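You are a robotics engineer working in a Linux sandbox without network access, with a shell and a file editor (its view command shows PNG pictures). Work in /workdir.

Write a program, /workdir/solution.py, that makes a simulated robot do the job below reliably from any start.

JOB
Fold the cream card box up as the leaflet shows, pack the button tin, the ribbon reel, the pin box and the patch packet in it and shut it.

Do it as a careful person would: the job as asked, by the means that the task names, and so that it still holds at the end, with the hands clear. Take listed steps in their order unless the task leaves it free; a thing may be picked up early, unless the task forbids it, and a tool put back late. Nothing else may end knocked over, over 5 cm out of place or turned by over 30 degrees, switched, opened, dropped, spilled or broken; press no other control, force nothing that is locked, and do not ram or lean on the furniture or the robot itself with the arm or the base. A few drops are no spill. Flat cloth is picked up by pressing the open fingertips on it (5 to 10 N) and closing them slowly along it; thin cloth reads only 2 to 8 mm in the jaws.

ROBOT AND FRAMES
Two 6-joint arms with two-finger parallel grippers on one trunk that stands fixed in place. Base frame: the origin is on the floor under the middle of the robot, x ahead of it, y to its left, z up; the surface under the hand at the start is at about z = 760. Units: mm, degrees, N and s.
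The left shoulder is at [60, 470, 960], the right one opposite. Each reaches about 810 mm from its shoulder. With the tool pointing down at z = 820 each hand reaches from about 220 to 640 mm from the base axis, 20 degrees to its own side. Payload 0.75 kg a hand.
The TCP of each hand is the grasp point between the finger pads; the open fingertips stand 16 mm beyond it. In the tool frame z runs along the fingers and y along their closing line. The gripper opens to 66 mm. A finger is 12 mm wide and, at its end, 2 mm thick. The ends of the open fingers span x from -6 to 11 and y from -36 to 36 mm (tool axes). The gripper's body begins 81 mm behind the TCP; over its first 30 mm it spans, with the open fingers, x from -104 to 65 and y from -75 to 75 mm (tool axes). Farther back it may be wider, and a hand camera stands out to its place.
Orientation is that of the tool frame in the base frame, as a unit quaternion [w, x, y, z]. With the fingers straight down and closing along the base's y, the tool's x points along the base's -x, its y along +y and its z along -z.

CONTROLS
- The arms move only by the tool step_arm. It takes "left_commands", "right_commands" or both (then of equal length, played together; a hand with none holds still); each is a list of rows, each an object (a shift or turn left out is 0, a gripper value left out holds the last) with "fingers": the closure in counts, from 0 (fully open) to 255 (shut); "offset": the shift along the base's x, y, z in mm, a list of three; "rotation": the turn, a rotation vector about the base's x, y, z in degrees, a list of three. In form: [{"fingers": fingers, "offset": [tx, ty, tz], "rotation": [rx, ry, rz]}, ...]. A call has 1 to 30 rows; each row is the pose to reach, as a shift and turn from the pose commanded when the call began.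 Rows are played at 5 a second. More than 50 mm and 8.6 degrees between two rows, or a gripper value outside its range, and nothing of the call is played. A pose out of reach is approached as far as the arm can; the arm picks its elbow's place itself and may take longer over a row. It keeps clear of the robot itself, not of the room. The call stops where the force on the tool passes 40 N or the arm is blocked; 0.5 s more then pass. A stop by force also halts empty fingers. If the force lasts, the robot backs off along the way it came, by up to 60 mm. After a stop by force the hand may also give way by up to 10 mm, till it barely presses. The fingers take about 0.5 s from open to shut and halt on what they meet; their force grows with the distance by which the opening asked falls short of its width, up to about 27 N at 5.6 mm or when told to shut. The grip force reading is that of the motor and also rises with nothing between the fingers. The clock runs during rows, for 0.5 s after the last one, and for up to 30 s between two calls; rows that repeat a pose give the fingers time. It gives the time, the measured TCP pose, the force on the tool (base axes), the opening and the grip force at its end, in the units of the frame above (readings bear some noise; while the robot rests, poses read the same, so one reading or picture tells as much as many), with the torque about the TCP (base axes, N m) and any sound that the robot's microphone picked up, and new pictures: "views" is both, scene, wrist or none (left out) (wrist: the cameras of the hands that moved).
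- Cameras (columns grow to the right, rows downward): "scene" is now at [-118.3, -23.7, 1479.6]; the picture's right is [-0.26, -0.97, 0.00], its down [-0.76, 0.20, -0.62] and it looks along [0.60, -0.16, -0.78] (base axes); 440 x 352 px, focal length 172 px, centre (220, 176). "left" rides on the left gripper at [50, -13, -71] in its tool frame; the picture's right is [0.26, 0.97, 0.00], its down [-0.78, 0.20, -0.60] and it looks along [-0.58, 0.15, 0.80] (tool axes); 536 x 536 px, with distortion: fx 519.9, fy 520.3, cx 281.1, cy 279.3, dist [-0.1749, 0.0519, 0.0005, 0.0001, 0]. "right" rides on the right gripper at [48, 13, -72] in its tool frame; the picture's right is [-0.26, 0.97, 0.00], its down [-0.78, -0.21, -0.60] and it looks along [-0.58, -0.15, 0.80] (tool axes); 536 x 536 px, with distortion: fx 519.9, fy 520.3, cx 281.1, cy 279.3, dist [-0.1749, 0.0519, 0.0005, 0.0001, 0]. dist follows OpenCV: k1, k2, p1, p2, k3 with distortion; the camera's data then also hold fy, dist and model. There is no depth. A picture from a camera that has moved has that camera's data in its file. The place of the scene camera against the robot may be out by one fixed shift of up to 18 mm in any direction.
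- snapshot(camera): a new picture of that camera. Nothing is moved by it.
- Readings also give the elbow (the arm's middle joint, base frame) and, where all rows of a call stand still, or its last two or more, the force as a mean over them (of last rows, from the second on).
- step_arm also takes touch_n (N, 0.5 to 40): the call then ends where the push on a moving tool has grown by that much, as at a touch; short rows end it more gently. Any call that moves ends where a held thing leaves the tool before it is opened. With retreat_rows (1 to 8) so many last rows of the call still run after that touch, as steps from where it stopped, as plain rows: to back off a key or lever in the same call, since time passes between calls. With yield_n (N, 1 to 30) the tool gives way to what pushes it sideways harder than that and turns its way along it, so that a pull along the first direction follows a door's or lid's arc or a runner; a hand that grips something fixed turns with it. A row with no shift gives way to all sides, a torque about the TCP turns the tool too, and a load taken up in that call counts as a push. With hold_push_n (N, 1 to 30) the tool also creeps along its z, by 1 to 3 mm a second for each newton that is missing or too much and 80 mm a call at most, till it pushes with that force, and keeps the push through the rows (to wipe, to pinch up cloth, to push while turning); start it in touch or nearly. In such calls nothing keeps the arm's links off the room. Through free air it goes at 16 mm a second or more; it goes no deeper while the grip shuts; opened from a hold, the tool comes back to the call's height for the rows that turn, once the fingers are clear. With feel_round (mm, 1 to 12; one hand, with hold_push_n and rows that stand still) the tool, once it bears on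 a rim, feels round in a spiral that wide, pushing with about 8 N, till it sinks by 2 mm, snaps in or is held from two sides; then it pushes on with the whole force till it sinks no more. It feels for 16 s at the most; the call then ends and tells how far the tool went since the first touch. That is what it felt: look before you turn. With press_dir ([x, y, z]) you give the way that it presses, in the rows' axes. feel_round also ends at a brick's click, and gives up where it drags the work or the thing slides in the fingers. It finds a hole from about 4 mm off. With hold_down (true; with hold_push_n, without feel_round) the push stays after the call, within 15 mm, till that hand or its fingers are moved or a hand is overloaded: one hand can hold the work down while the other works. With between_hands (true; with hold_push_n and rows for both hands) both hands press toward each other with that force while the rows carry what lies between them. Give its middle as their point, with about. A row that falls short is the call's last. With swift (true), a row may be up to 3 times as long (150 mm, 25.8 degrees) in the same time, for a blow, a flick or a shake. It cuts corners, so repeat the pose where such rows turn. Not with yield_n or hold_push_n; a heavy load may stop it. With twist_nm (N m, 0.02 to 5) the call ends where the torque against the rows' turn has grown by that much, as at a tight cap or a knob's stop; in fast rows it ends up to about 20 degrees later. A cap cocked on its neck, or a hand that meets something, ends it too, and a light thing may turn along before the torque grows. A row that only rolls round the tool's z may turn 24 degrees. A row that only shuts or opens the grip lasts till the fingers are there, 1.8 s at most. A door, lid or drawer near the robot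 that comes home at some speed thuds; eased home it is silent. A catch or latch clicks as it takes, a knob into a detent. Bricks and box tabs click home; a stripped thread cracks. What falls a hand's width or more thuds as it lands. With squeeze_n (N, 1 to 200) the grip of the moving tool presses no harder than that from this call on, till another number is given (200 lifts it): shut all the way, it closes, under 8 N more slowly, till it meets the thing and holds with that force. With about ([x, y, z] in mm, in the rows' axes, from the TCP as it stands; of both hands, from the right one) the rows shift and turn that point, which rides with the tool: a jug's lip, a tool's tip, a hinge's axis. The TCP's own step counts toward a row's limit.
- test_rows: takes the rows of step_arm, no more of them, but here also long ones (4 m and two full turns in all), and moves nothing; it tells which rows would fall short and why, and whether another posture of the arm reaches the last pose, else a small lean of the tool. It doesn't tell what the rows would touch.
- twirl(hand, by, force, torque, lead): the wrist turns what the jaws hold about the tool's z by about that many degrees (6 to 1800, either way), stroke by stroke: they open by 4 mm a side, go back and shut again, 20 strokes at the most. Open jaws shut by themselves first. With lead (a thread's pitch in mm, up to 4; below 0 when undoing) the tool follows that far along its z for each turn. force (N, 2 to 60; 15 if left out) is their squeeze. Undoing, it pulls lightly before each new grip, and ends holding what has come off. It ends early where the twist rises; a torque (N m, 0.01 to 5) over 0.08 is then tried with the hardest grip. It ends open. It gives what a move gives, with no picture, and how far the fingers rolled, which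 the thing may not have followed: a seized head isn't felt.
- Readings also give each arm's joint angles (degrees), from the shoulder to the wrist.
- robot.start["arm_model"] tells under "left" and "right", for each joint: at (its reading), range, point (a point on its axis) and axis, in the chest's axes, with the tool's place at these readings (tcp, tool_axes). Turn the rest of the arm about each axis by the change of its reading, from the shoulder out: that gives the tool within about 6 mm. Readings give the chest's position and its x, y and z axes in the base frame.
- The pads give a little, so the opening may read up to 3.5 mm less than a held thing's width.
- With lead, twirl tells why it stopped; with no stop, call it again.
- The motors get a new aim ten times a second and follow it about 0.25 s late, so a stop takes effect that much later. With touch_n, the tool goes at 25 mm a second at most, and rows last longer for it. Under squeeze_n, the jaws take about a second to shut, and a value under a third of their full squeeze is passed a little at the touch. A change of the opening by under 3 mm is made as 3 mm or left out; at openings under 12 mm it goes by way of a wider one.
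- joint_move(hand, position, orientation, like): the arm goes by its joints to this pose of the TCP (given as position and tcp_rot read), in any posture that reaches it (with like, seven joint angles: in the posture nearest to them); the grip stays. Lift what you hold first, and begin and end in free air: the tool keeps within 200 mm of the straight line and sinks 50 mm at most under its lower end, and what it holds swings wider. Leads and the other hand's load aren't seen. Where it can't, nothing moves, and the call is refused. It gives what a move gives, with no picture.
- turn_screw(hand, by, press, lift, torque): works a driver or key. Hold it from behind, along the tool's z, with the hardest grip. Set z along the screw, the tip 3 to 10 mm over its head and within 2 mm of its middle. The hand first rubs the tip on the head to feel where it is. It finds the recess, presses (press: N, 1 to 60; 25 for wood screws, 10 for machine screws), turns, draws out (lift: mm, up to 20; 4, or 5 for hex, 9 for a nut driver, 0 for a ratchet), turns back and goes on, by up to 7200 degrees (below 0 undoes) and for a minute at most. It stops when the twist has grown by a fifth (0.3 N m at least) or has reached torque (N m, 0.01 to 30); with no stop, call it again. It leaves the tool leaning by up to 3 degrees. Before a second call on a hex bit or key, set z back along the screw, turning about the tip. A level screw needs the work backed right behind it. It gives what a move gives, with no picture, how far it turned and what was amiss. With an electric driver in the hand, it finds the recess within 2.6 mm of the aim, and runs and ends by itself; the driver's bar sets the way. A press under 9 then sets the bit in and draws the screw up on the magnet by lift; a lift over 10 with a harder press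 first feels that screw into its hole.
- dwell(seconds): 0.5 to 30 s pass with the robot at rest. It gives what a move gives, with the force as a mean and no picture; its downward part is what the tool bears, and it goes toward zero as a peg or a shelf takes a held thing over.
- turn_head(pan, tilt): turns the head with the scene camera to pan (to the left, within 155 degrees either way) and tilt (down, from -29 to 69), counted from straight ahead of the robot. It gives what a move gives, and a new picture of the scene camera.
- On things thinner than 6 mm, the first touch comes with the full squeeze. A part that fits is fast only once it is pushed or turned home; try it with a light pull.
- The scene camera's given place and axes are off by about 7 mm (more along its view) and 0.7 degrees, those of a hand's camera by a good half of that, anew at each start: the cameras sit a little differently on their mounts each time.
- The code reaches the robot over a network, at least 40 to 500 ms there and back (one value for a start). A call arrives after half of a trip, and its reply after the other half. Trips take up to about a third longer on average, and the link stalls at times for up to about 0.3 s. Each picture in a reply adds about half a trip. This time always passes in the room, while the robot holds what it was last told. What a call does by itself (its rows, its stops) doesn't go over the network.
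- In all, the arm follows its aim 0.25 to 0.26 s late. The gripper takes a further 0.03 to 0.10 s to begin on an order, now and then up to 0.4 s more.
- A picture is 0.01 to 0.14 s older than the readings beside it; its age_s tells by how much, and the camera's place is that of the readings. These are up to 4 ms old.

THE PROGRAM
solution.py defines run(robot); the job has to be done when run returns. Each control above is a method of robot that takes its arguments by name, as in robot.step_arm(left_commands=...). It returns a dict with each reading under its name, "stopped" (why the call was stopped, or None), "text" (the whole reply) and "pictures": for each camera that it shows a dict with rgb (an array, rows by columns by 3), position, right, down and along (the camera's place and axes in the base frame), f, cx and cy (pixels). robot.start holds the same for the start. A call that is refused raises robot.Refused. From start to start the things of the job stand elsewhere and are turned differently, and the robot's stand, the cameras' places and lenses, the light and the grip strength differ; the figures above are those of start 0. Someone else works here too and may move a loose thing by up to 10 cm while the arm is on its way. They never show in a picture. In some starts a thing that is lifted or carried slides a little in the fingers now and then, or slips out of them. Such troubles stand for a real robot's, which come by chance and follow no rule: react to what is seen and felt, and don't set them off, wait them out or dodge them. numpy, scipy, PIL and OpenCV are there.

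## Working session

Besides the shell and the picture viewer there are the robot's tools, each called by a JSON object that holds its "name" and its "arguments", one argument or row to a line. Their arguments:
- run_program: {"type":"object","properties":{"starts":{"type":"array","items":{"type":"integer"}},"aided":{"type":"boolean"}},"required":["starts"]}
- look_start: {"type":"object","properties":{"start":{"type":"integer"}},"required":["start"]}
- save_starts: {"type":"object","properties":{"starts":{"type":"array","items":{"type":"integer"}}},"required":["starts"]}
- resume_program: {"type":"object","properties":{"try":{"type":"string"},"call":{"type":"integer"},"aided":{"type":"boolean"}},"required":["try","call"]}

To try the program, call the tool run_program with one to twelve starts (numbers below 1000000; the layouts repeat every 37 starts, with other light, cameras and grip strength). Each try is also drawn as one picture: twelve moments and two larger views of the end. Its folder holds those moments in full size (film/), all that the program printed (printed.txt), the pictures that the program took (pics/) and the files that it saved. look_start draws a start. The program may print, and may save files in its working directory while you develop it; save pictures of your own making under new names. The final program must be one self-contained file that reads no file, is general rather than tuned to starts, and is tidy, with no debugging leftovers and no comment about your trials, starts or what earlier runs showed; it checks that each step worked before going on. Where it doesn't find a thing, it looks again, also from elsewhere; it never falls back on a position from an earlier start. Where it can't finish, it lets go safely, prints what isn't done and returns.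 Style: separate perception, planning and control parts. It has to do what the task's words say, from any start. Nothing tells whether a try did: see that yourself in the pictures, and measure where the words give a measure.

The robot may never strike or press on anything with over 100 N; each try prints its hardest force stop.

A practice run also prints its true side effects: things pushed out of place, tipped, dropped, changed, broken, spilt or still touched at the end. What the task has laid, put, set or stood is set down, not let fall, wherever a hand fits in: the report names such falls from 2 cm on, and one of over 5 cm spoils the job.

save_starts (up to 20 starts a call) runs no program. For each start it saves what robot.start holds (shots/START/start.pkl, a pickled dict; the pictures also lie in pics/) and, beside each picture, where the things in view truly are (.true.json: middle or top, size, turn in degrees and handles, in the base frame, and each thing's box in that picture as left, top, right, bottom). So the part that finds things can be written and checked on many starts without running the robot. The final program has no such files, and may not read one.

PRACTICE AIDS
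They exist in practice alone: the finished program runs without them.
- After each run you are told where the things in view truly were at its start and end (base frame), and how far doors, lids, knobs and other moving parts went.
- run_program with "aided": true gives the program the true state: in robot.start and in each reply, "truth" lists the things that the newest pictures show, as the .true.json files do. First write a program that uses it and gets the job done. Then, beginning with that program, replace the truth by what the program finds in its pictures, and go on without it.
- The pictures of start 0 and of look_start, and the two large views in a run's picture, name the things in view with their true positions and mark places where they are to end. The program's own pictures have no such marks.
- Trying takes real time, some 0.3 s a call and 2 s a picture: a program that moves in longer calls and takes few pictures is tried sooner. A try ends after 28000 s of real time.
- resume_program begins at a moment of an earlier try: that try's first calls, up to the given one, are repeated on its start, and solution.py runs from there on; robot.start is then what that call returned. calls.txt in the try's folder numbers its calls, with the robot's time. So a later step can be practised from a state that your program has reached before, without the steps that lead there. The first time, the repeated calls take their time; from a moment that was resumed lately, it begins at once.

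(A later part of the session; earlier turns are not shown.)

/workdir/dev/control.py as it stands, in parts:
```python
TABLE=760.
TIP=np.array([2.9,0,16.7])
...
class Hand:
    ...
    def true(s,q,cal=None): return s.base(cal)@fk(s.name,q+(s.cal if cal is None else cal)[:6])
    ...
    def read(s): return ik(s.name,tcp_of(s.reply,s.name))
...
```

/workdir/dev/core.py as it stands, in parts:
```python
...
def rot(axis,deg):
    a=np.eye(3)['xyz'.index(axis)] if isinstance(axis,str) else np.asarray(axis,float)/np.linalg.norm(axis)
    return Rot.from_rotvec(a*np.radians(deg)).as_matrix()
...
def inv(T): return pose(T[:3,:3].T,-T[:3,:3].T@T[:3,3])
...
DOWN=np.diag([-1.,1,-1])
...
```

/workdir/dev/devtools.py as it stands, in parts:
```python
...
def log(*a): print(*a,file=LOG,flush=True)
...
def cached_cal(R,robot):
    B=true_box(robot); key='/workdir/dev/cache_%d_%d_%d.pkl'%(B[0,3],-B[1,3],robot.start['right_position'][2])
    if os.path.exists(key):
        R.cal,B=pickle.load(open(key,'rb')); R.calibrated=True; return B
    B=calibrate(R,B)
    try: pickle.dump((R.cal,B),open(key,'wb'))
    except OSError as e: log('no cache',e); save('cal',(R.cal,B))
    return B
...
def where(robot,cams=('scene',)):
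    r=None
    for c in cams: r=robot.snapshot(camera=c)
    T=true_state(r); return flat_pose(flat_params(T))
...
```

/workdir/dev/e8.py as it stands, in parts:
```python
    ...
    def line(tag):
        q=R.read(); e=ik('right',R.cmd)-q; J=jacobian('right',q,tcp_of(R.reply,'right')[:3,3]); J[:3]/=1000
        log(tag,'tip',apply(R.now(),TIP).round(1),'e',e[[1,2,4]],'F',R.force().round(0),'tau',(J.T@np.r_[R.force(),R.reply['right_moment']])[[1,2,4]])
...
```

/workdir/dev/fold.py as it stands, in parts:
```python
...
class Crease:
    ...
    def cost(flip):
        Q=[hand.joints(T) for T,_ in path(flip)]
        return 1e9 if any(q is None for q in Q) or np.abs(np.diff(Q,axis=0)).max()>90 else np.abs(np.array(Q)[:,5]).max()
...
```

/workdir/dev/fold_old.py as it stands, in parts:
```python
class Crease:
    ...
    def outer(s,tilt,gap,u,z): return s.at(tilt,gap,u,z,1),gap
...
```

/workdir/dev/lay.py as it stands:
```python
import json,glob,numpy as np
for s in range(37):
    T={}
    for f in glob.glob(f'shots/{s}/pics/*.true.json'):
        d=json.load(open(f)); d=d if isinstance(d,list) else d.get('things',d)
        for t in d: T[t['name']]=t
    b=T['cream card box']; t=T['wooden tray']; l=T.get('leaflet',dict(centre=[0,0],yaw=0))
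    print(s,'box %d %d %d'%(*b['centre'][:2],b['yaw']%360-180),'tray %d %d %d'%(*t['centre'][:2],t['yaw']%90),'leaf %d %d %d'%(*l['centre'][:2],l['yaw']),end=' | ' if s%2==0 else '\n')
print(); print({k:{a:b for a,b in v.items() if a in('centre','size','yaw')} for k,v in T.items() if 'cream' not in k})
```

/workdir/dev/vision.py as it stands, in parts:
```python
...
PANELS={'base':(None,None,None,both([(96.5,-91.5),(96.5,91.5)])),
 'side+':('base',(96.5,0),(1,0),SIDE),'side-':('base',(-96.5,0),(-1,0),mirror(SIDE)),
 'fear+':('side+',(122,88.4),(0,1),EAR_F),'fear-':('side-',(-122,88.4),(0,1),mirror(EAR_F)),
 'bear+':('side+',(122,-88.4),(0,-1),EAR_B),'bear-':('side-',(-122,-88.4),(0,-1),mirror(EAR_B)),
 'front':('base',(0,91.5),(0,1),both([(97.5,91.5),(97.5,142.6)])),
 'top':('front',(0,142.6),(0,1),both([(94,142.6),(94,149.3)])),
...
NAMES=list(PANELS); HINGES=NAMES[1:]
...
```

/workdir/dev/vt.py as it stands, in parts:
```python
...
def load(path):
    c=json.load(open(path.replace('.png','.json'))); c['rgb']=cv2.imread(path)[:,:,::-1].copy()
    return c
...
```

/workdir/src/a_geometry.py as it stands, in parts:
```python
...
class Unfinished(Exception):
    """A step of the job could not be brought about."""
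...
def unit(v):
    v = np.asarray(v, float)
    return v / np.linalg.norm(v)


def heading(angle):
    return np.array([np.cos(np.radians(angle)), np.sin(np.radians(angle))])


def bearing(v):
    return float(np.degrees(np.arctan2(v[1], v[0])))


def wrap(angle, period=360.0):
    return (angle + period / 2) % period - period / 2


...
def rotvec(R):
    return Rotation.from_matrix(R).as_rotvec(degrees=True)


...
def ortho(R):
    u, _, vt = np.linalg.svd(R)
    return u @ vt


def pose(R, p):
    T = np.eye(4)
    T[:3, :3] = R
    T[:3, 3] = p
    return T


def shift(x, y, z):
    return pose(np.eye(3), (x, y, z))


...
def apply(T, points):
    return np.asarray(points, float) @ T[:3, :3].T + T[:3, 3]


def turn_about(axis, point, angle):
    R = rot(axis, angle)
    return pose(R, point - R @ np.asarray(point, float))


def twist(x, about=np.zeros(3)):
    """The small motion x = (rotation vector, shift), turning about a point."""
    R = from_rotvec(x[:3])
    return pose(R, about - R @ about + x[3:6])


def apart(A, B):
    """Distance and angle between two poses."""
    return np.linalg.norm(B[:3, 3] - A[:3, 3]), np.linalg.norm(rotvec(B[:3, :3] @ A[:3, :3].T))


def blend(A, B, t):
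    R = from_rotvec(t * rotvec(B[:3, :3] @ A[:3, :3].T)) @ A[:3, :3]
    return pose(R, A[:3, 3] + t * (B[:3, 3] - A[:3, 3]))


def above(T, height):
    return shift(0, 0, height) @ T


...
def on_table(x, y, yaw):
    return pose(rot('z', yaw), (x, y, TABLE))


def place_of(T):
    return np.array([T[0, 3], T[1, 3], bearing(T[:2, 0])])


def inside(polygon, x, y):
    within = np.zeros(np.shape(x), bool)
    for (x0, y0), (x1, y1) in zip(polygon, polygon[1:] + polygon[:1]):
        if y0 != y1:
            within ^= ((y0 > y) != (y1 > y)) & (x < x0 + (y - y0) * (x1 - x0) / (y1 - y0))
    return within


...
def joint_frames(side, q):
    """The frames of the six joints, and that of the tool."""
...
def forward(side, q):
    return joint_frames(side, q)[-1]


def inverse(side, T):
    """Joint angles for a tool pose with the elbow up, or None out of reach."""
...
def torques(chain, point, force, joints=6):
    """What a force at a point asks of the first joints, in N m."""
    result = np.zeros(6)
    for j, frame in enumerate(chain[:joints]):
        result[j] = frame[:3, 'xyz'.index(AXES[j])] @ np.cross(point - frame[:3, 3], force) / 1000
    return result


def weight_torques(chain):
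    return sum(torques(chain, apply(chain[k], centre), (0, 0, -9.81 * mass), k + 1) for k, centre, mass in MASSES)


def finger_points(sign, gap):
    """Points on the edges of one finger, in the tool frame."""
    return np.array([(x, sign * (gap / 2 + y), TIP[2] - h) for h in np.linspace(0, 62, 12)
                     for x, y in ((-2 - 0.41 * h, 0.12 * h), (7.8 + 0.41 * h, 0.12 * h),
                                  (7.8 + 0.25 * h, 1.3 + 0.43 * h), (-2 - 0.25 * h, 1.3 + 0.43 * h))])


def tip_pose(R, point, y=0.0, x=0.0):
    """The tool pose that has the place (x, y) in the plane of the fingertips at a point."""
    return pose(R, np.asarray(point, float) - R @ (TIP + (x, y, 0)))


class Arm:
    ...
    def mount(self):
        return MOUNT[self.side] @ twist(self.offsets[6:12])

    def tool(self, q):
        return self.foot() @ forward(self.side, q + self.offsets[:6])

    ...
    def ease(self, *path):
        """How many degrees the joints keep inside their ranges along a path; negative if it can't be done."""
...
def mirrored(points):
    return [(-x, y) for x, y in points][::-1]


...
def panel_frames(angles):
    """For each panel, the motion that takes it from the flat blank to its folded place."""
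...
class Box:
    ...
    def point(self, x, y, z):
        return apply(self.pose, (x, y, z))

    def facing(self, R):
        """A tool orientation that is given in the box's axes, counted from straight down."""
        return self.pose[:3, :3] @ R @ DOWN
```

```bash
cd /workdir/src; cat > b_perception.py <<'E'


# ======================================================================================
# Perception
# ======================================================================================

class View:
    """A picture with its camera's model and pose, and a mask of what the fingers leave free."""

    def __init__(self, picture, T=None):
        self.rgb = np.ascontiguousarray(picture['rgb'])
        self.height, self.width = self.rgb.shape[:2]
        self.focal = np.array([picture['f'], picture.get('fy', picture['f'])])
        self.centre = np.array([picture['cx'], picture['cy']])
        self.dist = np.array(picture.get('dist', np.zeros(5)), float)
        axes = np.array([picture['right'], picture['down'], picture['along']], float).T
        self.pose = pose(ortho(axes), picture['position']) if T is None else T
        self.shade = np.log(self.rgb.astype(np.float32) @ np.float32([0.15, 0.35, 0.5]) + 10)
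        self.free = np.zeros((self.height, self.width), np.uint8)
        self.free[3:-3, 3:-3] = 1
        self.gradients = {}
        self.joints = None

    def mask_fingers(self, mount, gap, margin):
        for sign in (1, -1):
            points = apply(inv(mount), finger_points(sign, gap))
            outline = np.clip(self.pixels(points[points[:, 2] > 3]), -3000, 3000).astype(np.int32)
            hidden = cv2.fillConvexPoly(np.zeros_like(self.free), cv2.convexHull(outline), 1)
            self.free[cv2.dilate(hidden, np.ones((2 * margin + 1,) * 2, np.uint8)) > 0] = 0

    def pixels(self, X):
        """Projects points that are given in the camera's frame."""
        depth = np.maximum(X[..., 2], 1.0)
        x, y = X[..., 0] / depth, X[..., 1] / depth
        k1, k2, p1, p2, _ = self.dist
        r2 = np.minimum(x * x + y * y, 1.2)
        k = 1 + k1 * r2 + k2 * r2 * r2
        bent = [x * k + 2 * p1 * x * y + p2 * (r2 + 2 * x * x), y * k + p1 * (r2 + 2 * y * y) + 2 * p2 * x * y]
        return np.stack(bent, -1) * self.focal + self.centre

    def project(self, points):
        return self.pixels(apply(inv(self.pose), points))

    def shows(self, uv):
        u = np.clip(np.rint(uv[..., 0]), 0, self.width - 1).astype(int)
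        v = np.clip(np.rint(uv[..., 1]), 0, self.height - 1).astype(int)
        return self.free[v, u] > 0

    def darkening(self, uv, normals, blur):
        """How much darker the picture gets across the normals."""
        if blur not in self.gradients:
            soft = cv2.GaussianBlur(self.shade, (0, 0), blur)
            slopes = [cv2.Sobel(soft, cv2.CV_32F, 1, 0), cv2.Sobel(soft, cv2.CV_32F, 0, 1)]
            self.gradients[blur] = np.dstack(slopes) * (-blur * 2.5 / 8)
        uv = uv.astype(np.float32)
        return (cv2.remap(self.gradients[blur], uv[..., 0], uv[..., 1], cv2.INTER_LINEAR) * normals).sum(-1)


def outline_samples(step=5.0):
    """Rows of (panel, x, y, outward x, outward y, panel across a crease or -1, panel across a slit or -1)."""
    def panel_at(point, among):
        return next((NAMES.index(other) for other in among if inside(PANELS[other][3], *point)), -1)

    rows = []
    for index, name in enumerate(NAMES):
        others = [other for other in NAMES if other != name]
        joined = [other for other in others if name == PANELS[other][0] or other == PANELS[name][0]]
        for polygon in [PANELS[name][3]] + ([SLOT, mirrored(SLOT)] if name == 'floor' else []):
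            corners = np.array(polygon, float)
            for a, b in zip(corners, np.roll(corners, -1, 0)):
                count = int(np.linalg.norm(b - a) / step + 0.2)
                out = unit((b - a)[::-1] * (1, -1))
                for t in (np.arange(count) + 0.5) / max(count, 1):
                    p = a + t * (b - a)
                    rows.append((index, *p, *out, panel_at(p + 0.5 * out, joined), panel_at(p + 4.2 * out, NAMES)))
    return np.array(rows, float)


SAMPLES = outline_samples()


class Edges:
    """The edges of the box that a camera should see: points on the panels, and their places in the picture."""

    def __init__(self, view, box, camera=None, among=NAMES):
        camera = view.pose if camera is None else camera
        frames = panel_frames(box.angles)
        stack = np.array([frames[name] for name in NAMES])
        eye = apply(inv(box.pose), camera[:3, 3])
        eyes = np.array([apply(inv(frame), eye) for frame in stack])

        rows = SAMPLES[np.isin(SAMPLES[:, 0], [NAMES.index(name) for name in among])]
        panel, joined, beside = rows[:, [0, 5, 6]].astype(int).T
        upper = eyes[panel, 2] > CARD / 2
        bend = np.degrees(np.arccos(np.clip((stack[panel, :3, 2] * stack[joined, :3, 2]).sum(1), -1, 1)))
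        crease = joined >= 0
        inset = np.where(crease & upper, CARD / 2 * np.tan(np.radians(np.minimum(bend, 120) / 2)), 0)
        points = np.c_[rows[:, 1:3] - inset[:, None] * rows[:, 3:5], upper * CARD]
        outward = np.c_[rows[:, 3:5], np.zeros(len(rows))]
        sight = eyes[panel] - points
        sight /= np.linalg.norm(sight, axis=1, keepdims=True)
        cut_shows = ~crease & ((sight * outward).sum(1) > 0.15)
        level = stack[panel, 2, 2] > 0.97
        keep = np.where(crease, (bend > 35) & (abs(sight[:, 2]) > 0.2), cut_shows | (abs(sight[:, 2]) > 0.1))

        # Where the cut face of a raised panel shows, it is a dark band with a second border.
        band = cut_shows & ~level & ((sight * outward).sum(1) > 0.5)
        pick = np.r_[np.flatnonzero(keep), np.flatnonzero(band)]
        second = np.arange(len(pick)) >= keep.sum()
        self.panel, self.points = panel[pick], points[pick]
        self.points[second, 2] = CARD - self.points[second, 2]
        across = np.c_[np.zeros((len(pick), 2)), np.where(upper[pick] ^ second, -1.0, 1.0)]
        away = np.where(cut_shows[pick, None], across, outward[pick])
        self.darker = ~crease[pick] & ~second & (level | cut_shows)[pick]
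        self.crowded = (beside[pick] >= 0) & ~crease[pick] & level[pick] & (stack[beside[pick], 2, 2] > 0.97)
        self.weight = np.where(crease[pick], 0.5, 1.0)

        to_camera = inv(camera) @ box.pose
        placed = self.placed(box.angles)
        self.uv = view.pixels(apply(to_camera, placed))
        step = [view.pixels(apply(to_camera, placed + np.einsum('nij,nj->ni', stack[self.panel, :3, :3], d))) - self.uv
                for d in (np.cross((0, 0, 1), outward[pick]), away)]
        self.normals = step[0][:, ::-1] * (1, -1) / (np.linalg.norm(step[0], axis=1, keepdims=True) + 1e-9)
        self.normals *= np.sign((self.normals * step[1]).sum(1) + 1e-12)[:, None]
        unhidden = apply(to_camera, placed)[:, 2] > 30
        for index, name in enumerate(NAMES):
            ray = apply(inv(stack[index]), placed) - eyes[index]
            for face in (0.3, CARD - 0.3):
                t = (face - eyes[index, 2]) / np.where(abs(ray[:, 2]) < 1e-6, 1e-6, ray[:, 2])
                before = (t > 0) & ((1 - t) * np.linalg.norm(ray, axis=1) > 3.5) & (self.panel != index)
                if before.any():
                    hit = eyes[index] + t[:, None] * ray
                    unhidden &= ~(before & inside(PANELS[name][3], hit[:, 0], hit[:, 1]))
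        self.select(unhidden)

    def select(self, mask):
        for key, value in vars(self).items():
            setattr(self, key, value[mask])
        return self

    def placed(self, angles):
        """The points in the box's frame."""
        frames = panel_frames(angles)
        stack = np.array([frames[name] for name in NAMES])[self.panel]
        return np.einsum('nij,nj->ni', stack[:, :3, :3], self.points) + stack[:, :3, 3]

    def strength(self, view, uv, blur):
        """Contrast of each edge at the places uv (trials, edges, 2)."""
        step = view.darkening(uv, self.normals, blur)
        return np.where(self.darker, step, 0.8 * abs(step))

    def match(self, view, reach):
        """Keeps the edges that are found within reach pixels, and notes where."""
        steps = np.arange(-reach, reach + 0.01, 0.5)
        s = self.strength(view, self.uv + steps[:, None, None] * self.normals, 1.0).T
        merit = np.sqrt(np.clip(s, 0, None)) * np.exp(-0.5 * (steps / (0.8 * reach)) ** 2)
        merit[:, 1:-1] *= (s[:, 1:-1] >= s[:, :-2]) & (s[:, 1:-1] > s[:, 2:])
        merit[:, [0, -1]] = 0
        k, n = np.clip(merit.argmax(1), 1, len(steps) - 2), np.arange(len(s))
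        a, b, c = s[n, k - 1], s[n, k], s[n, k + 1]
        self.offset = steps[k] + 0.25 * (a - c) / np.minimum(a - 2 * b + c, -1e-6)
        self.found = self.uv + self.offset[:, None] * self.normals
        self.weight = self.weight * np.clip(b / 0.1, 0, 1)
        return self.select((merit[n, k] > 0) & (b > 0.04))

    def misfit(self, view, to_camera, angles):
        uv = view.pixels(apply(to_camera, self.placed(angles)))
        return ((uv - self.found) * self.normals).sum(1) * self.weight


def beyond(name):
    """A panel and all that hang on it."""
    return [name] + [far for other in HINGES if PANELS[other][0] == name for far in beyond(other)]


def search_place(view, box, reach, turn, step, blur):
    """The shift and turn on the table, about the box's supposed pose, that fits the picture best."""
    loose = [far for name, doubt in box.doubt.items() if doubt > 5 for far in beyond(name)]
    grid = np.arange(-reach, reach + 0.1, step)
    shifts = np.stack(np.meshgrid(grid, grid, [0.0]), -1).reshape(-1, 1, 3)
    to_camera = inv(view.pose)
    best = (-np.inf, box.pose)
    for angle in np.arange(-turn, turn + 0.01, step / 3):
        trial = Box(box.pose @ turn_about('z', (0, -40, 0), angle), box.angles)
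        edges = Edges(view, trial, among=[name for name in NAMES if name not in loose])
        edges.select(~edges.crowded)
        if len(edges.uv) < 10:
            continue
        edges.select(slice(None, None, 1 + len(edges.uv) // 200))
        uv = view.pixels(apply(to_camera @ trial.pose, edges.placed(box.angles)) + shifts @ to_camera[:3, :3].T)
        contrast = np.clip(edges.strength(view, uv, blur), -0.1, 0.25) - 0.02
        score = (contrast * edges.weight * view.shows(uv)).mean(1)
        if score.max() > best[0]:
            best = (score.max(), shift(*shifts[score.argmax(), 0]) @ trial.pose)
    return best[1]


def search_angle(view, box, camera, name):
    """The angle of one crease, about the expected one, that fits the picture best."""
    expected, doubt = box.angles[name], box.doubt[name]
    trials = np.arange(max(0.0, expected - 3.5 * doubt), min(125.0, expected + 3.5 * doubt), 1.5)
    scores = []
    for angle in trials:
        edges = Edges(view, Box(box.pose, {**box.angles, name: angle}), camera, beyond(name))
        edges.select(view.shows(edges.uv) & ~edges.crowded)
        contrast = np.clip(edges.strength(view, edges.uv[None], 1.3), -0.05, 0.2) - 0.04 if len(edges.uv) else 0.0
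        scores.append(np.sum(contrast * edges.weight) - 0.1 * ((angle - expected) / doubt) ** 2)
    return float(trials[np.argmax(scores)])


class Fit:
    """Fits the box's pose and doubtful angles to one picture.  play: how far the camera may be off (degrees, mm)."""

    def __init__(self, view, box, play=(0.3, 1.0), reach=10.0):
        self.view, self.prior, self.play = view, box, np.repeat(play, 3)
        self.free = [name for name in HINGES if box.doubt.get(name, 0) > 0]
        self.x = np.r_[place_of(box.pose), np.zeros(6), [box.angles[name] for name in self.free]]
        self.expected = self.x.copy()
        self.spread = np.r_[30, 30, 8, self.play, [box.doubt[name] for name in self.free]]
        self.error = self.spread
        loose = [name for name in self.free if box.doubt[name] > 5]
        firm = [name for name in NAMES if not any(name in beyond(other) for other in loose)]
        for share in (1.0, 0.6, 0.4):
            self.refine(max(2.5, share * reach), firm)
        for name in loose:
            self.x[9 + self.free.index(name)] = search_angle(view, self.box(), self.camera(), name)
        for pixels in (4.0, 2.5, 2.0):
            self.refine(pixels, NAMES)
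        self.edges = self.visible(NAMES)
        self.due = np.bincount(self.edges.panel, self.edges.weight * ~self.edges.crowded, len(NAMES))
        if len(self.edges.uv):
            self.edges.match(view, 2.0).select(abs(self.edges.offset) < 1.2)
        self.met = np.bincount(self.edges.panel, self.edges.weight * ~self.edges.crowded, len(NAMES))

    def box(self, x=None):
        x = self.x if x is None else x
        return Box(on_table(*x[:3]), {**self.prior.angles, **dict(zip(self.free, x[9:]))}, self.prior.doubt)

    def camera(self, x=None):
        return self.view.pose @ twist((self.x if x is None else x)[3:9], np.array([0, 0, -100.0]))

    def visible(self, among):
        edges = Edges(self.view, self.box(), self.camera(), among)
        return edges.select(self.view.shows(edges.uv))

    def refine(self, reach, among):
        edges = self.visible(among)
        if reach > 5:
            edges.select(~edges.crowded)
        if len(edges.uv) < 8 or len(edges.match(self.view, reach).uv) < 8:
            return

        def residuals(x):
            box = self.box(x)
            misfit = edges.misfit(self.view, inv(self.camera(x)) @ box.pose, box.angles) / (reach / 3)
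            return np.r_[np.sign(misfit) * np.sqrt(np.log1p(misfit ** 2)), (x - self.expected) / self.spread]

        solution = least_squares(residuals, self.x, x_scale=self.spread, max_nfev=12)
        self.x = solution.x
        self.error = np.sqrt(np.diag(np.linalg.inv(solution.jac.T @ solution.jac)))

    def agreement(self, among=NAMES):
        """The share of these panels' edges that the picture bears out, and how many it should show."""
        index = [NAMES.index(name) for name in among]
        return self.met[index].sum() / max(self.due[index].sum(), 1.0), self.due[index].sum()

    def result(self):
        box = self.box()
        for name, error in zip(self.free, self.error[9:]):
            box.doubt[name] = float(np.clip(3 * error, 2.0, max(2.0, self.prior.doubt[name])))
        return box


def find_blank(view):
    """The flat blank in a picture of the whole table."""
    best = None
    for y in (-130, -280, -430):
        guess = Box(search_place(view, Box(on_table(430, y, 0)), 130, 30, 7.5, 1.0))
        fit = Fit(view, guess, reach=2.5)
        if best is None or fit.met.sum() > best.met.sum():
            best = fit
    return best


OFFSET_SPREAD = np.array([1.5, 0.5, 0.5, 3, 1.5, 3, 0.4, 0.4, 0.4, 3, 3, 4, 0.3, 0.3, 0.3, 1, 1, 1])


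def adjust_arm(arm, fits, box, box_known):
    """Sets the arm's offsets, and the box's pose unless it is known, so that all pictures agree."""
    start = place_of(box.pose)
    points = [fit.edges.placed(box.angles) for fit in fits]

    def residuals(x):
        arm.offsets = x[:18]
        parts = [x[:18] / OFFSET_SPREAD, (x[18:] - start) / ((0.01,) * 3 if box_known else (30, 30, 5))]
        for fit, placed in zip(fits, points):
            to_camera = inv(arm.tool(fit.view.joints) @ arm.mount()) @ on_table(*x[18:])
            misfit = ((fit.view.pixels(apply(to_camera, placed)) - fit.edges.found) * fit.edges.normals).sum(1)
            parts.append(misfit * 10 / np.sqrt(len(placed)))
        return np.concatenate(parts)

    solution = least_squares(residuals, np.r_[arm.offsets, start], x_scale=np.r_[OFFSET_SPREAD, 3, 3, 1])
    arm.offsets = solution.x[:18]
    return Box(on_table(*solution.x[18:]), box.angles, box.doubt)
E
cd /workdir; cat > dev/lib.py <<'E'
import glob,pickle,json,sys,time
for _f in sorted(glob.glob('/workdir/src/[a-e]_*.py')): exec(compile(open(_f).read(),_f,'exec'))
np.set_printoptions(precision=1,suppress=True,linewidth=200)
def draw(view,box,camera=None,gamma=.6):
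    im=(255*(view.rgb/255.)**gamma).astype(np.uint8)[:,:,::-1].copy(); e=Edges(view,box,camera); e.select(view.shows(e.uv))
    for p,d in zip(e.uv,e.darker): cv2.circle(im,tuple(int(v*16) for v in p),14,(0,0,255) if d else (0,255,255),-1,cv2.LINE_AA,4)
    return im
def montage(ims,cols,size=None):
    ims=[cv2.resize(i,(size,size),interpolation=cv2.INTER_AREA) if size else i for i in ims]
    while len(ims)%cols: ims.append(ims[0]*0)
    cv2.imwrite('/workdir/v/a.png',np.vstack([np.hstack(ims[i:i+cols]) for i in range(0,len(ims),cols)]))
def shot(s):
    r=pickle.load(open('/workdir/shots/%d/start.pkl'%s,'rb')); T={}
    for f in glob.glob('/workdir/shots/%d/pics/*.true.json'%s):
        d=json.load(open(f)); T.update({t['name']:t for t in (d if isinstance(d,list) else d['things'])})
    return r,T
E
cat > dev/t4.py <<'E'
exec(open('/workdir/dev/lib.py').read())
for s in range(37):
    r,T=shot(s); b=T['cream card box']; t=time.time(); f=find_blank(View(r['pictures']['scene']))
    print(s,place_of(f.box().pose)-[*b['centre'][:2],wrap(b['yaw']-180)],'%.2f %.0f'%f.agreement(),'%.1fs'%(time.time()-t),end=' | ' if s%3<2 else '\n')
E
cat dev/lay.py | sed -n 2,6p; python3 dev/t4.py
```

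```text
for s in range(37):
    T={}
    for f in glob.glob(f'shots/{s}/pics/*.true.json'):
        d=json.load(open(f)); d=d if isinstance(d,list) else d.get('things',d)
        for t in d: T[t['name']]=t
0 [-3.5  7.8 -0.4] 0.96 344 1.6s | 1 [-7.3  4.9 -0. ] 0.97 344 1.7s | 2 [ 5.3 14.9  0. ] 0.91 344 1.7s
3 [ 0.  -8.8  0.2] 0.97 344 1.7s | 4 [11.5 11.9  0.5] 0.98 344 1.6s | 5 [5.3 2.2 0.1] 0.97 344 1.6s
6 [-12.    9.1  -0.1] 0.97 344 1.7s | 7 [ 2.9 10.1  0.1] 0.96 344 1.6s | 8 [-8.7  3.1 -0.2] 0.94 344 1.5s
9 [-5.6 19.6 -0.2] 0.97 344 1.6s | 10 [-3.4  9.4  0.7] 0.91 344 1.6s | 11 [-11.6  -0.1  -0.5] 0.91 344 1.6s
12 [-10.1   5.3   0.1] 0.97 344 1.7s | 13 [2.4 6.7 0.4] 0.97 344 1.6s | 14 [-10.2   1.9  -0. ] 0.86 344 1.7s
15 [-21.7   6.6  -0.2] 0.98 344 1.7s | 16 [-2.5 -7.7  0.9] 0.97 344 1.7s | 17 [-7.4 -0.3 -0.1] 0.97 344 1.5s
18 [-0.5 -7.2 -0.1] 0.95 344 1.6s | 19 [11.6  7.2  0.6] 0.98 344 1.6s | 20 [-14.2  13.2  -0.2] 0.97 344 1.6s
21 [-3.4  0.5 -0.1] 0.97 344 1.6s | 22 [-23.3   1.9   0.2] 0.96 344 1.6s | 23 [-5.9 14.6 -0.2] 0.97 344 1.7s
24 [-5.   4.  -0.7] 0.98 344 1.6s | 25 [-0.8 -0.9 -0.8] 0.87 344 1.6s | 26 [ 8.6 17.4  0.8] 0.98 344 1.5s
27 [ 7.6  2.9 -0.7] 0.98 344 1.5s | 28 [ 6.7  3.2 -0. ] 0.98 344 1.8s | 29 [ 3.5 10.8 -0.4] 0.97 344 1.7s
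30 [-11.9  14.6   0.6] 0.95 344 1.7s | 31 [-7.1 -2.8  0.6] 0.90 344 1.7s | 32 [-26.7  -1.   -1.4] 0.98 344 1.8s
33 [-10.3  -0.8  -0.4] 0.96 344 1.7s | 34 [-8.1  5.7  0.5] 0.95 344 1.7s | 35 [-4.4 -5.4 -0.2] 0.93 344 1.8s
36 [ 5.9 -4.7  0.1] 0.98 344 1.7s | 
```

```bash
cd /workdir/src; cat > c_planning.py <<'E'


# ======================================================================================
# Planning
# ======================================================================================

HULL = np.array([(x, y, -81) for x in (-104, 65) for y in (-75, 75)]
                + [(x, y, 17) for x in (-6, 11) for y in (-36, 36)] + [(0, 0, -200)], float)


class Room:
    """Where a hand may go when it only looks: over the things on the table and short of the leaflet."""

    def __init__(self, blank):
        self.leaflet_x = max(550.0, blank.pose[0, 3] + 155)
        self.height = 90.0

    def allows(self, T):
        x, _, z = (apply(T, HULL) - (0, 0, TABLE)).T
        return z.min() > self.height and np.all((x < self.leaflet_x + 0.25 * z) | (z > 310)) and T[0, 3] > 240


def viewpoint(arm, R, target, distance):
    """The tool pose of orientation R whose camera looks at a point from that far."""
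    camera = R @ arm.mount()[:3, :3]
    return pose(camera, target - camera[:, 2] * distance) @ inv(arm.mount())


def viewpoints(arm, room, target, distances, pitches=(0, 20), rolls=(0,), turn=30):
    """All the tool poses, with their joint angles, from which a hand can well look at a point."""
    found = []
    for yaw, pitch, roll, distance in itertools.product(range(-180, 180, turn), pitches, rolls, distances):
        T = viewpoint(arm, rot('z', yaw) @ rot('y', pitch) @ rot('x', roll) @ DOWN, target, distance)
        if room.allows(T) and arm.ease(T) > 8 and abs(arm.joints(T)[3]) < 85:
            found.append((T, arm.joints(T)))
    return found


def calibration_tour(arm, room, targets, q, count):
    """Viewpoints in postures as unlike as may be, in a short order that begins with a distant one."""
    found = [(T, joints, distance) for target in targets for distance in (250, 320, 400)
             for T, joints in viewpoints(arm, room, target, [distance], (-20, 5, 30), (-35, 0, 35))
             if abs(joints[5]) < 140 and joints[4] > 24 and (T @ arm.mount())[2, 2] < -0.55]
    if len(found) < count:
        raise Unfinished('the %s hand cannot get a view of the box' % arm.side)
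    marks = np.array([np.r_[joints * (1.5, 1, 1, 1.2, 1, 0.6), distance / 6] for _, joints, distance in found])
    chosen = [int(np.argmin([abs(joints - q).sum() - 2 * distance for _, joints, distance in found]))]
    while len(chosen) < count:
        chosen.append(int(np.linalg.norm(marks[:, None] - marks[chosen], axis=2).min(1).argmax()))
    order = [chosen.pop(0)]
    while chosen:
        order.append(chosen.pop(int(abs(marks[chosen, :6] - marks[order[-1], :6]).max(1).argmin())))
    return [found[k][0] for k in order]


def easiest(arm, options, path_of, cost=lambda option: 0.0):
    """Of several ways to do a thing, the one that the arm does with most ease."""
    rated = [(arm.ease(*path_of(option)), option) for option in options]
    rated = [(min(ease, 14) - cost(option), option) for ease, option in rated if ease > 0]
    if not rated:
        raise Unfinished('the %s hand does not reach' % arm.side)
    return max(rated, key=lambda pair: pair[0])[1]


class Crease:
    """A crease that lies on the table, seen in section: u runs outward from it, z up.

    It is bent in strokes: one fingertip stands on the card at a depth inside the crease and holds it down,
    while the hand tilts about that fingertip and closes, so that the other finger carries the panel over.
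    """
    RELIEF = 0.12  # how the inner faces of the fingers draw back from their tips

    def __init__(self, box, name, flip=False, lean=0.0, along=0.0):
        _, middle, outward, outline = PANELS[name]
        self.out = box.pose[:3, :3] @ (*outward, 0)
        self.axis = np.cross(self.out, (0, 0, 1))
        self.origin = box.point(*middle, 0) + along * self.axis
        self.upright = box.facing(rot('z', (90 if outward[0] else 0) + (180 if flip else 0)))
        self.sign = np.sign(self.upright[:, 1] @ self.out)
        self.lean = lean
        self.most_tilt = 50.0 if name in ('front', 'top', 'inner') else 45.0
        self.links = [(max((np.array(outline) - middle) @ outward), 0.0)]  # lengths, and bends before them
        if name == 'inner':
            self.links = [(49.1, 0.0)]
        elif name == 'top':
            self.links = [(6.7, 0.0), (49.1, box.angles['inner'])]
        elif name == 'front':
            top, inner = box.angles['top'], box.angles['inner']
            self.links = [(51.1, 0.0), (3.0, top)] if top > inner else [(51.1, 0.0), (6.7, top), (3.0, inner)]

    def at(self, tilt, gap, depth, lift=0.0):
        """The tool pose with the inner fingertip on the card."""
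        R = rot(self.axis, tilt) @ rot(self.out, self.lean * np.clip(tilt / 22, 0, 1)) @ self.upright
        corner = -4.9 * np.sign((rot(self.out, self.lean) @ self.upright)[2, 0]) if self.lean else 0.0
        return tip_pose(R, self.origin - depth * self.out + (0, 0, CARD + lift), -self.sign * gap / 2, corner)

    def extent(self):
        """Poses that span what strokes ask of the arm."""
        return [self.at(tilt, OPEN - 1.2 * tilt, 8 + 0.7 * tilt) for tilt in np.linspace(0, self.most_tilt, 6)]

    def face(self, angle, side=1):
        """Points (u, z) along the outer face of the bent panel, or with side -1 its inner face."""
        start, points = np.array([0, CARD / 2]), []
        for length, bend in self.links:
            angle += bend
            points.append(start + np.outer(np.linspace(0, length, 100), heading(angle))
                          + side * CARD / 2 * heading(angle - 90))
            start = start + length * heading(angle)
        return np.vstack(points)

    def from_tip(self, angle, depth, tilt, side=1):
        """That face along the closing line and up the fingers, counted from the inner fingertip."""
        points = self.face(angle, side) - (-depth, CARD - 1)
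        return points @ heading(tilt), points @ heading(tilt + 90)

    def gap(self, angle, depth, tilt):
        """The opening at which the outer finger touches the panel."""
        across, up = self.from_tip(angle, depth, tilt)
        return max((across - self.RELIEF * up)[up > (-3.5 if angle < 90 else 0)], default=0.0)

    def depth(self, angle):
        """How far inside the crease the inner fingertip can stand while the outer one clears the panel."""
        margin = 7.0 if angle < 15 else 5.0 if angle < 45 else 6.5
        return float(min(OPEN - margin - self.face(angle)[:, 0].max(), sum(length for length, _ in self.links) + 4))

    def stroke(self, start, goal, depth):
        """Rows of (angle, tilt, gap).  First the panel's edge rides on the outer finger, later its tip pushes."""
        across, up = self.from_tip(start, depth, 0)
        edge = int(np.argmax(across)) if start < 60 else -1
        rows = []
        for angle in np.r_[np.arange(start + 5, goal - 2, 5.0), goal]:
            points = self.face(angle) - (-depth, CARD - 1)
            ride = bearing(points[edge]) - np.degrees(np.arcsin(min(1, up[edge] / np.linalg.norm(points[edge]))))
            push = bearing(points[-35])
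            tilt = ride if angle < 75 else push if angle > 130 else max(ride, min(push, angle - 55))
            tilt = min(tilt, self.most_tilt)
            inner_across, inner_up = self.from_tip(angle, depth, tilt, -1)
            room = min((inner_across + self.RELIEF * inner_up)[inner_up > 3], default=99.0)
            if (ride > self.most_tilt and angle - tilt < 52) or room < 0.5:
                break
            rows.append((angle, tilt, self.gap(angle, depth, tilt)))
        return rows


def plan_crease(arm, box, name):
    options = [Crease(box, name, flip, lean) for lean in (0, 9, -9, 16, -16) for flip in (False, True)]
    return easiest(arm, options, Crease.extent,
                   lambda crease: 0.5 * abs(crease.lean) + 0.01 * abs(arm.joints(crease.at(0, OPEN, 8))[5]))


def plan_ear(arm, box, sx, sy):
    """Poses and gaps for an ear: one fingertip stands in the corner of the floor, the other sweeps round it."""
    sweep = ((38, 66), (55, 66), (75, 66), (92, 66), (106, 62), (115, 50), (119, 36), (120, 22), (120, 12), (120, 4))

    def path(flip):
        rows = []
        for angle, gap in sweep:
            R = rot('z', bearing(heading(angle) * (sx, sy))) @ rot('y', -5 if gap > 30 else -8)
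            R = box.facing(R @ rot('z', 90 if flip else -90))
            rows.append((tip_pose(R, box.point(79 * sx, 51 * sy, CARD), gap / 2 if flip else -gap / 2), gap))
        return rows

    return easiest(arm, (path(False), path(True)), lambda rows: [T for T, _ in rows],
                   lambda rows: 0.02 * abs(arm.joints(rows[3][0])[5]))


def plan_stand(arm, box, goal, x=0.0, y=0.0):
    """Poses with both fingertips on the box's floor, before and after the box is slid to a goal."""
    def path(turn):
        T = tip_pose(box.facing(rot('z', turn)), box.point(x, y, CARD))
        return T, goal @ inv(box.pose) @ T

    return easiest(arm, [path(turn) for turn in (0, 90, -90)], list, lambda ends: 0.02 * abs(arm.joints(ends[0])[5]))
E
cat > d_control.py <<'E'


# ======================================================================================
# Control
# ======================================================================================

class Link:
    """The robot, and its newest reply."""

    def __init__(self, robot):
        self.robot = robot
        self.reply = robot.start
        self.clicks = 0

    def call(self, control, **arguments):
        reply = getattr(self.robot, control)(**arguments)
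        if 'left_position' in reply:
            self.reply = reply
        self.clicks += sum(line.count('click') for line in re.findall('heard.*', reply['text']))
        return reply

    def picture(self, camera):
        return self.call('snapshot', camera=camera)['pictures'][camera]


class Hand:
    """Moves one soft arm along true poses: its orders allow for sag, friction and the push that is wanted."""

    def __init__(self, link, side):
        self.link, self.side, self.arm = link, side, Arm(side)
        self.q = self.joints()  # what the arm is meant to be at
        self.gap = OPEN
        self.push = np.zeros(3)
        self.slack = np.zeros(6)  # at which end of its friction each joint stands
        self.bias = np.zeros(6)
        self.ordered = forward(side, self.q - SAG * weight_torques(joint_frames(side, self.q)))
        self.in_step = False  # whether the robot's commanded pose is known to be self.ordered

    def reading(self, name):
        return self.link.reply[self.side + '_' + name]

    def read_pose(self):
        w, x, y, z = self.reading('tcp_rot')
        return pose(Rotation.from_quat((x, y, z, w)).as_matrix(), self.reading('position'))

    def joints(self):
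        return inverse(self.side, self.read_pose())

    def now(self):
        return self.arm.tool(self.joints())

    def aim(self):
        return self.arm.tool(self.q)

    def opening(self):
        return self.reading('finger_gap')

    def force(self):
        return np.array(self.link.reply.get(self.side + '_mean force', self.reading('wrist_force')))

    def error(self):
        return apply(self.now(), TIP) - apply(self.aim(), TIP)

    def order(self, q):
        """The pose to command so that the joints come to q and the fingertips push with self.push."""
        chain = joint_frames(self.side, q)
        weight, load = weight_torques(chain), torques(chain, apply(chain[-1], TIP), self.push)
        loaded = 1.7 * np.clip(load / 4, -1, 1)
        self.slack = np.clip(self.slack + 5 * (q - self.q) + np.clip(0.15 * load, -0.4, 0.4),
                             np.maximum(loaded, 0) - 1, np.minimum(loaded, 0) + 1)
        self.q = q
        friction = np.array([0.18, 0.2 + 0.085 * abs(weight[1]), 0.33, 0.2, 0.23, 0.15])
        return forward(self.side, q + SAG * weight + COMPLIANCE * load + self.slack * friction + self.bias)

    def row(self, T, gap):
        return {'offset': (T[:3, 3] - self.ordered[:3, 3]).tolist(),
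                'rotation': rotvec(T[:3, :3] @ self.ordered[:3, :3].T).tolist(),
                'fingers': float(np.clip((65.9 - gap) / 0.2595, 0, 255)) if gap > 0 else 255.0}

    def send(self, orders, **options):
        """Plays (pose, gap) orders.  Tells whether they ran to their end."""
        while orders:
            distance, angle = apart(self.ordered, orders[0][0])
            steps = int(max(distance / 45, angle / 8)) + 1
            orders = [(blend(self.ordered, orders[0][0], k / steps), orders[0][1]) for k in range(1, steps)] + orders
            rows = [self.row(T, gap) for T, gap in orders[:30]]
            reply = self.link.call('step_arm', **{self.side + '_commands': rows}, **options)
            done, self.ordered = len(rows), orders[len(rows) - 1][0]
            if 'out of reach' in reply['text']:
                self.in_step = False
            if reply['stopped']:
                self.ordered, self.in_step = self.read_pose(), False
                if 'held thing left' not in reply['stopped']:
                    self.q, self.push, self.slack, self.bias = self.joints(), np.zeros(3), np.zeros(6), np.zeros(6)
                    return False
                self.lost_hold = True
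                done = int(re.search(r'row (\d+)', reply['stopped']).group(1)) - 1
            orders = orders[done:]
        return True

    def follow(self, path, speed=6.0, gap=None, hold=0, push=(0, 0, 0), **options):
        """Goes along poses, or (pose, gap) pairs, at speed mm a row, and stays for hold more rows."""
        if gap is not None:
            self.gap = gap
        waypoints, start = [], self.aim()
        for item in path:
            T, end_gap = item if isinstance(item, tuple) else (item, self.gap)
            distance, angle = apart(start, T)
            steps = int(max(distance / speed, angle / min(7.0, 0.6 * speed))) + 1
            waypoints += [(self.arm.joints(blend(start, T, t)), self.gap + t * (end_gap - self.gap))
                          for t in np.arange(1, steps + 1) / steps]
            start, self.gap = T, end_gap
        if any(q is None for q, _ in waypoints):
            raise Unfinished('a pose is out of the %s hand\'s reach' % self.side)
        waypoints += [(waypoints[-1][0] if waypoints else self.q, self.gap)] * hold
        orders = []
        for q, row_gap in waypoints:
            self.push = self.push + np.clip(np.asarray(push, float) - self.push, -3, 3)
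            orders.append((self.order(q), row_gap))
        return self.send(orders, **options)

    def travel(self, T, gap=None, hold=0):
        """A free move along a line in joint space, arched where that would dip."""
        start, end = self.q, self.arm.joints(T)
        if end is None:
            raise Unfinished('a pose is out of the %s hand\'s reach' % self.side)
        floor = min(self.aim()[2, 3], T[2, 3])
        path, previous = [self.aim()], self.aim()
        for t in np.linspace(0, 1, int(abs(end - start).max() / 2) + 2)[1:]:
            plain = self.arm.tool(start + t * (end - start))
            raised = above(plain, max(0.0, floor - plain[2, 3]))
            here = raised if self.arm.joints(raised) is not None else plain
            distance, angle = apart(path[-1], here)
            if distance > 34 or angle > 6.9:
                path.append(previous)
            previous = here
        if not self.follow(path[1:] + [T], 35, gap, hold):
            raise Unfinished('the %s hand met something on its way' % self.side)
        self.get_in_step()

    def get_in_step(self):
        """After a stop the commanded pose is uncertain; in free air it can be set anew."""
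        if not self.in_step:
            T = self.order(self.q)
            x, y, z, w = Rotation.from_matrix(T[:3, :3]).as_quat().tolist()
            self.link.call('joint_move', hand=self.side, position=T[:3, 3].tolist(), orientation=[w, x, y, z],
                           like=self.reading('joint angles'))
            self.ordered, self.in_step = T, True

    def servo(self, path, speed=3.0, within=1.2, tries=3, limit=28.0, gap=None, hold=0, **options):
        """Follows a path, then leans into what error is left.  Tells whether the hand got there."""
        self.follow(path, speed, gap, hold, **options)
        for _ in range(tries):
            error = np.linalg.norm(self.error())
            if error < within or np.linalg.norm(self.force()) > limit:
                break
            self.bias = self.bias + (self.q - self.joints()) * min(1.0, 5 / error)
            self.follow([], hold=1, **options)
        return np.linalg.norm(self.error()) < 2 * within

    def relax(self):
        """Takes the leaning back."""
        orders, steps = [], int(abs(self.bias).max() / 0.4) + 1
        if self.bias.any():
            for self.bias in np.linspace(self.bias, np.zeros(6), steps + 1)[1:]:
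                orders.append((self.order(self.q), self.gap))
        self.send(orders)

    def trimmed(self, force):
        """The push to ask for next, so that the hand comes to press down with this force."""
        return np.array([0, 0, np.clip(self.push[2] - 0.6 * (force - self.force()[2]), -force - 15, 0)])

    def press(self, force, within=3.0):
        push = (0, 0, min(self.push[2], -0.7 * force))
        for _ in range(5):
            self.follow([], hold=max(2, int(abs(push[2] - self.push[2]) / 3) + 1), push=push)
            if abs(self.force()[2] - force) < within:
                break
            push = self.trimmed(force)

    def stand(self, T, force, gap=OPEN):
        """Sets the fingertips down from above at the pose T, and presses."""
        self.servo([(above(T, 7), gap)], 10, within=1.0, tries=2)
        self.follow([T], 2)
        self.press(force)

    def rise(self, height=75.0):
        """Lets the push go and draws the hand straight up to that height over the table."""
        self.follow([above(self.aim(), 7)], 3)
        self.bias = np.zeros(6)
        self.follow([above(self.aim(), max(0.0, TABLE + height - apply(self.aim(), TIP)[2]))], 18)
        self.get_in_step()

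    def look(self):
        picture = self.link.picture(self.side)
        view = View(picture, self.now() @ self.arm.mount())
        view.joints = self.joints()
        view.mask_fingers(self.arm.mount(), self.opening(), 7 if self.arm.calibrated else 25)
        return view


def bend(hand, crease, start, goal, depth, outside=0.0):
    """One stroke.  Gives the angle that the panel got to; less than planned where it slipped off the finger."""
    tilt = -2.8 if start < 12 else 0.0
    hand.travel(crease.at(0, OPEN, depth - outside, 80), OPEN)
    if outside:
        hand.follow([crease.at(tilt, OPEN, depth - outside, 8)], 10)
    hand.stand(crease.at(tilt, OPEN, depth), 24)

    gap, surplus = crease.gap(start, depth, tilt), 0.0
    if start < 32:
        hand.follow([(crease.at(tilt, gap + 2, depth), gap + 2)], 1.5, push=hand.push)
        hand.follow([crease.at(tilt, gap, depth)], 5, gap=0, hold=4, push=hand.push, squeeze_n=9)
        surplus = float(np.clip(hand.opening() - gap + 1, -6, 4))
    rows = crease.stroke(start, goal, depth + surplus)
    if start < 12:
        rows = [(start, t, gap + surplus) for t in (-2, -0.5, 1.5)] + rows

    reached = start
    for part in np.array_split(rows, (len(rows) + 4) // 5) if rows else []:
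        riding = start < 32 and part[0][0] - part[0][1] < 38
        path = [(crease.at(t, g - 1, depth), g - (5 if riding else 1)) for _, t, g in part]
        angle, tilt, gap = part[-1]
        ran = hand.follow(path, 6 if riding else 8, path[0][1] if riding else None,
                          push=hand.trimmed(24 if angle < 140 else 28), squeeze_n=9 if riding else 25)
        if not ran or (riding and hand.opening() < gap - 7):
            break
        reached = angle

    gap = min(OPEN, hand.opening() + 6)
    hand.follow([(crease.at(tilt, gap, depth), gap)], 2, hand.opening(), push=(0, 0, -14))
    hand.follow([(crease.at(t, OPEN, depth), OPEN) for t in (min(tilt, 25), 0)], 5, push=(0, 0, -10))
    hand.rise()
    return reached


def sweep_ear(hand, rows):
    hand.travel(above(rows[0][0], 85), OPEN)
    hand.stand(rows[0][0], 22)
    for part in (rows[1:3], rows[3:4], rows[4:6], rows[6:9]):
        hand.follow(part, 7, push=hand.trimmed(22), squeeze_n=12)
    hand.follow([rows[9][0]], gap=0, hold=3, push=hand.push)
    hand.follow(rows[7:3:-1], 4, gap=12, push=(0, 0, -14))
    hand.rise()


def slide(hand, start, end):
    """Slides the box over the table with both fingertips on its floor."""
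    hand.travel(above(start, 85), OPEN)
    hand.stand(start, 12)
    way = end[:3, 3] - start[:3, 3]
    hand.servo([end], 8, within=2.5, push=hand.push + 4 * way / max(np.linalg.norm(way), 5))
    hand.relax()
    hand.rise()
E
cat >> b_perception.py <<'E'


# name: hue in degrees, size (across, along, height), whether it is round
THINGS = {'button tin': (225, (49, 49, 20), True), 'ribbon reel': (355, (50, 50, 20), True),
          'pin box': (50, (36, 52, 18), False), 'patch packet': (130, (42, 56, 20), False)}


def colour_map(rgb, hue):
    """How strongly each pixel has that hue."""
    h, s, v = np.moveaxis(cv2.cvtColor(rgb.astype(np.float32) / 255, cv2.COLOR_RGB2HSV), -1, 0)
    width = 12 if 30 < hue < 70 else 18 if hue > 300 else 40
    return np.exp(-(wrap(h - hue) / width) ** 2) * np.clip((s - 0.15) / 0.35, 0, 1) * np.clip(v / 0.08, 0, 1)


def plan_view(view, centre, half, step, height):
    """The picture redrawn as a map of the level plane at that height, with the x and y of its pixels."""
    x, y = np.meshgrid(*[c + np.arange(-half, half + step, step) for c in centre[:2]], indexing='ij')
    uv = view.project(np.dstack([x, y, np.full_like(x, height)])).astype(np.float32)
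    return cv2.remap(view.rgb, uv[..., 0], uv[..., 1], cv2.INTER_LINEAR), view.shows(uv), x, y


def spot_things(view, centre, half):
    """Rough places of the four things, as coloured patches of their size: name -> (x, y, strength)."""
    step = 3.0
    rgb, shown, x, y = plan_view(view, centre, half, step, TABLE + 18)
    radius = step * np.hypot(*np.mgrid[-16:17, -16:17])
    core, ring = radius < 27, (radius > 35) & (radius < 48)
    kernel = core / core.sum() - 1.5 * ring / ring.sum()
    spots = {}
    for name, (hue, _, _) in THINGS.items():
        score = cv2.filter2D(colour_map(rgb, hue) * shown, -1, kernel, borderType=cv2.BORDER_REPLICATE)
        best = np.unravel_index(score.argmax(), score.shape)
        spots[name] = np.array([x[best], y[best], score[best]])
    return spots
E
cd /workdir; cat > dev/t5.py <<'E'
exec(open('/workdir/dev/lib.py').read())
for s in range(37):
    r,T=shot(s); v=View(r['pictures']['scene']); sp=spot_things(v,(410,100),200)
    print(s,' '.join('%3.0f/%.2f'%(np.linalg.norm(sp[n][:2]-T[n]['centre'][:2]) if n in T else -1,sp[n][2]) for n in THINGS),end=' | ' if s%3<2 else '\n')
E
python3 dev/t5.py
```

```text
0 253/0.33  12/0.57  14/0.41  24/0.28 | 1 234/0.33   4/0.50   3/0.30   7/0.30 | 2  21/0.36  21/0.58  24/0.35  19/0.41
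3 243/0.30  10/0.57   9/0.43   9/0.33 | 4  17/0.30  21/0.60  21/0.39  19/0.45 | 5   6/0.28   7/0.45  23/0.26   8/0.33
6 246/0.39  16/0.35  18/0.28  14/0.22 | 7 219/0.35  17/0.56  19/0.36  20/0.41 | 8 272/0.28  10/0.53  35/0.28  14/0.30
9 300/0.40   9/0.54   8/0.37  14/0.35 | 10  37/0.13  12/0.40  15/0.30  20/0.18 | 11 307/0.36  29/0.60  52/0.34  54/0.38
12 324/0.40   3/0.50   5/0.36   6/0.23 | 13 308/0.39  19/0.45  12/0.21   7/0.08 | 14  12/0.31   5/0.53   4/0.31   7/0.36
15   8/0.24   5/0.50  10/0.21   6/0.27 | 16  19/0.21   9/0.48  11/0.39  14/0.25 | 17 259/0.31  10/0.54   9/0.39   9/0.21
18 276/0.17  22/0.49  19/0.41  11/0.27 | 19 196/0.34  10/0.55  15/0.42  12/0.36 | 20 249/0.34   2/0.49   5/0.38   9/0.21
21 289/0.35   4/0.48   4/0.37  23/0.28 | 22  28/0.18  10/0.42  12/0.35  17/0.28 | 23 289/0.36   6/0.62   6/0.42  24/0.34
24 126/0.33   3/0.55   3/0.35   7/0.39 | 25 218/0.18  24/0.48  18/0.29  17/0.25 | 26 295/0.29  22/0.48  21/0.39  19/0.26
27  10/0.33  14/0.60  13/0.46  15/0.36 | 28 164/0.25   7/0.48  10/0.40   8/0.25 | 29 204/0.31  13/0.52  14/0.36  13/0.30
30 305/0.39  21/0.52  20/0.33  38/0.26 | 31  21/0.23  11/0.50  14/0.33  17/0.26 | 32  10/0.24   6/0.59   7/0.43   9/0.33
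33 340/0.34  12/0.47  10/0.23   1/0.15 | 34   7/0.23   3/0.54   4/0.49  26/0.31 | 35  25/0.19  10/0.39  11/0.34  15/0.26
36 238/0.31  11/0.48   9/0.39   5/0.30 | 
```

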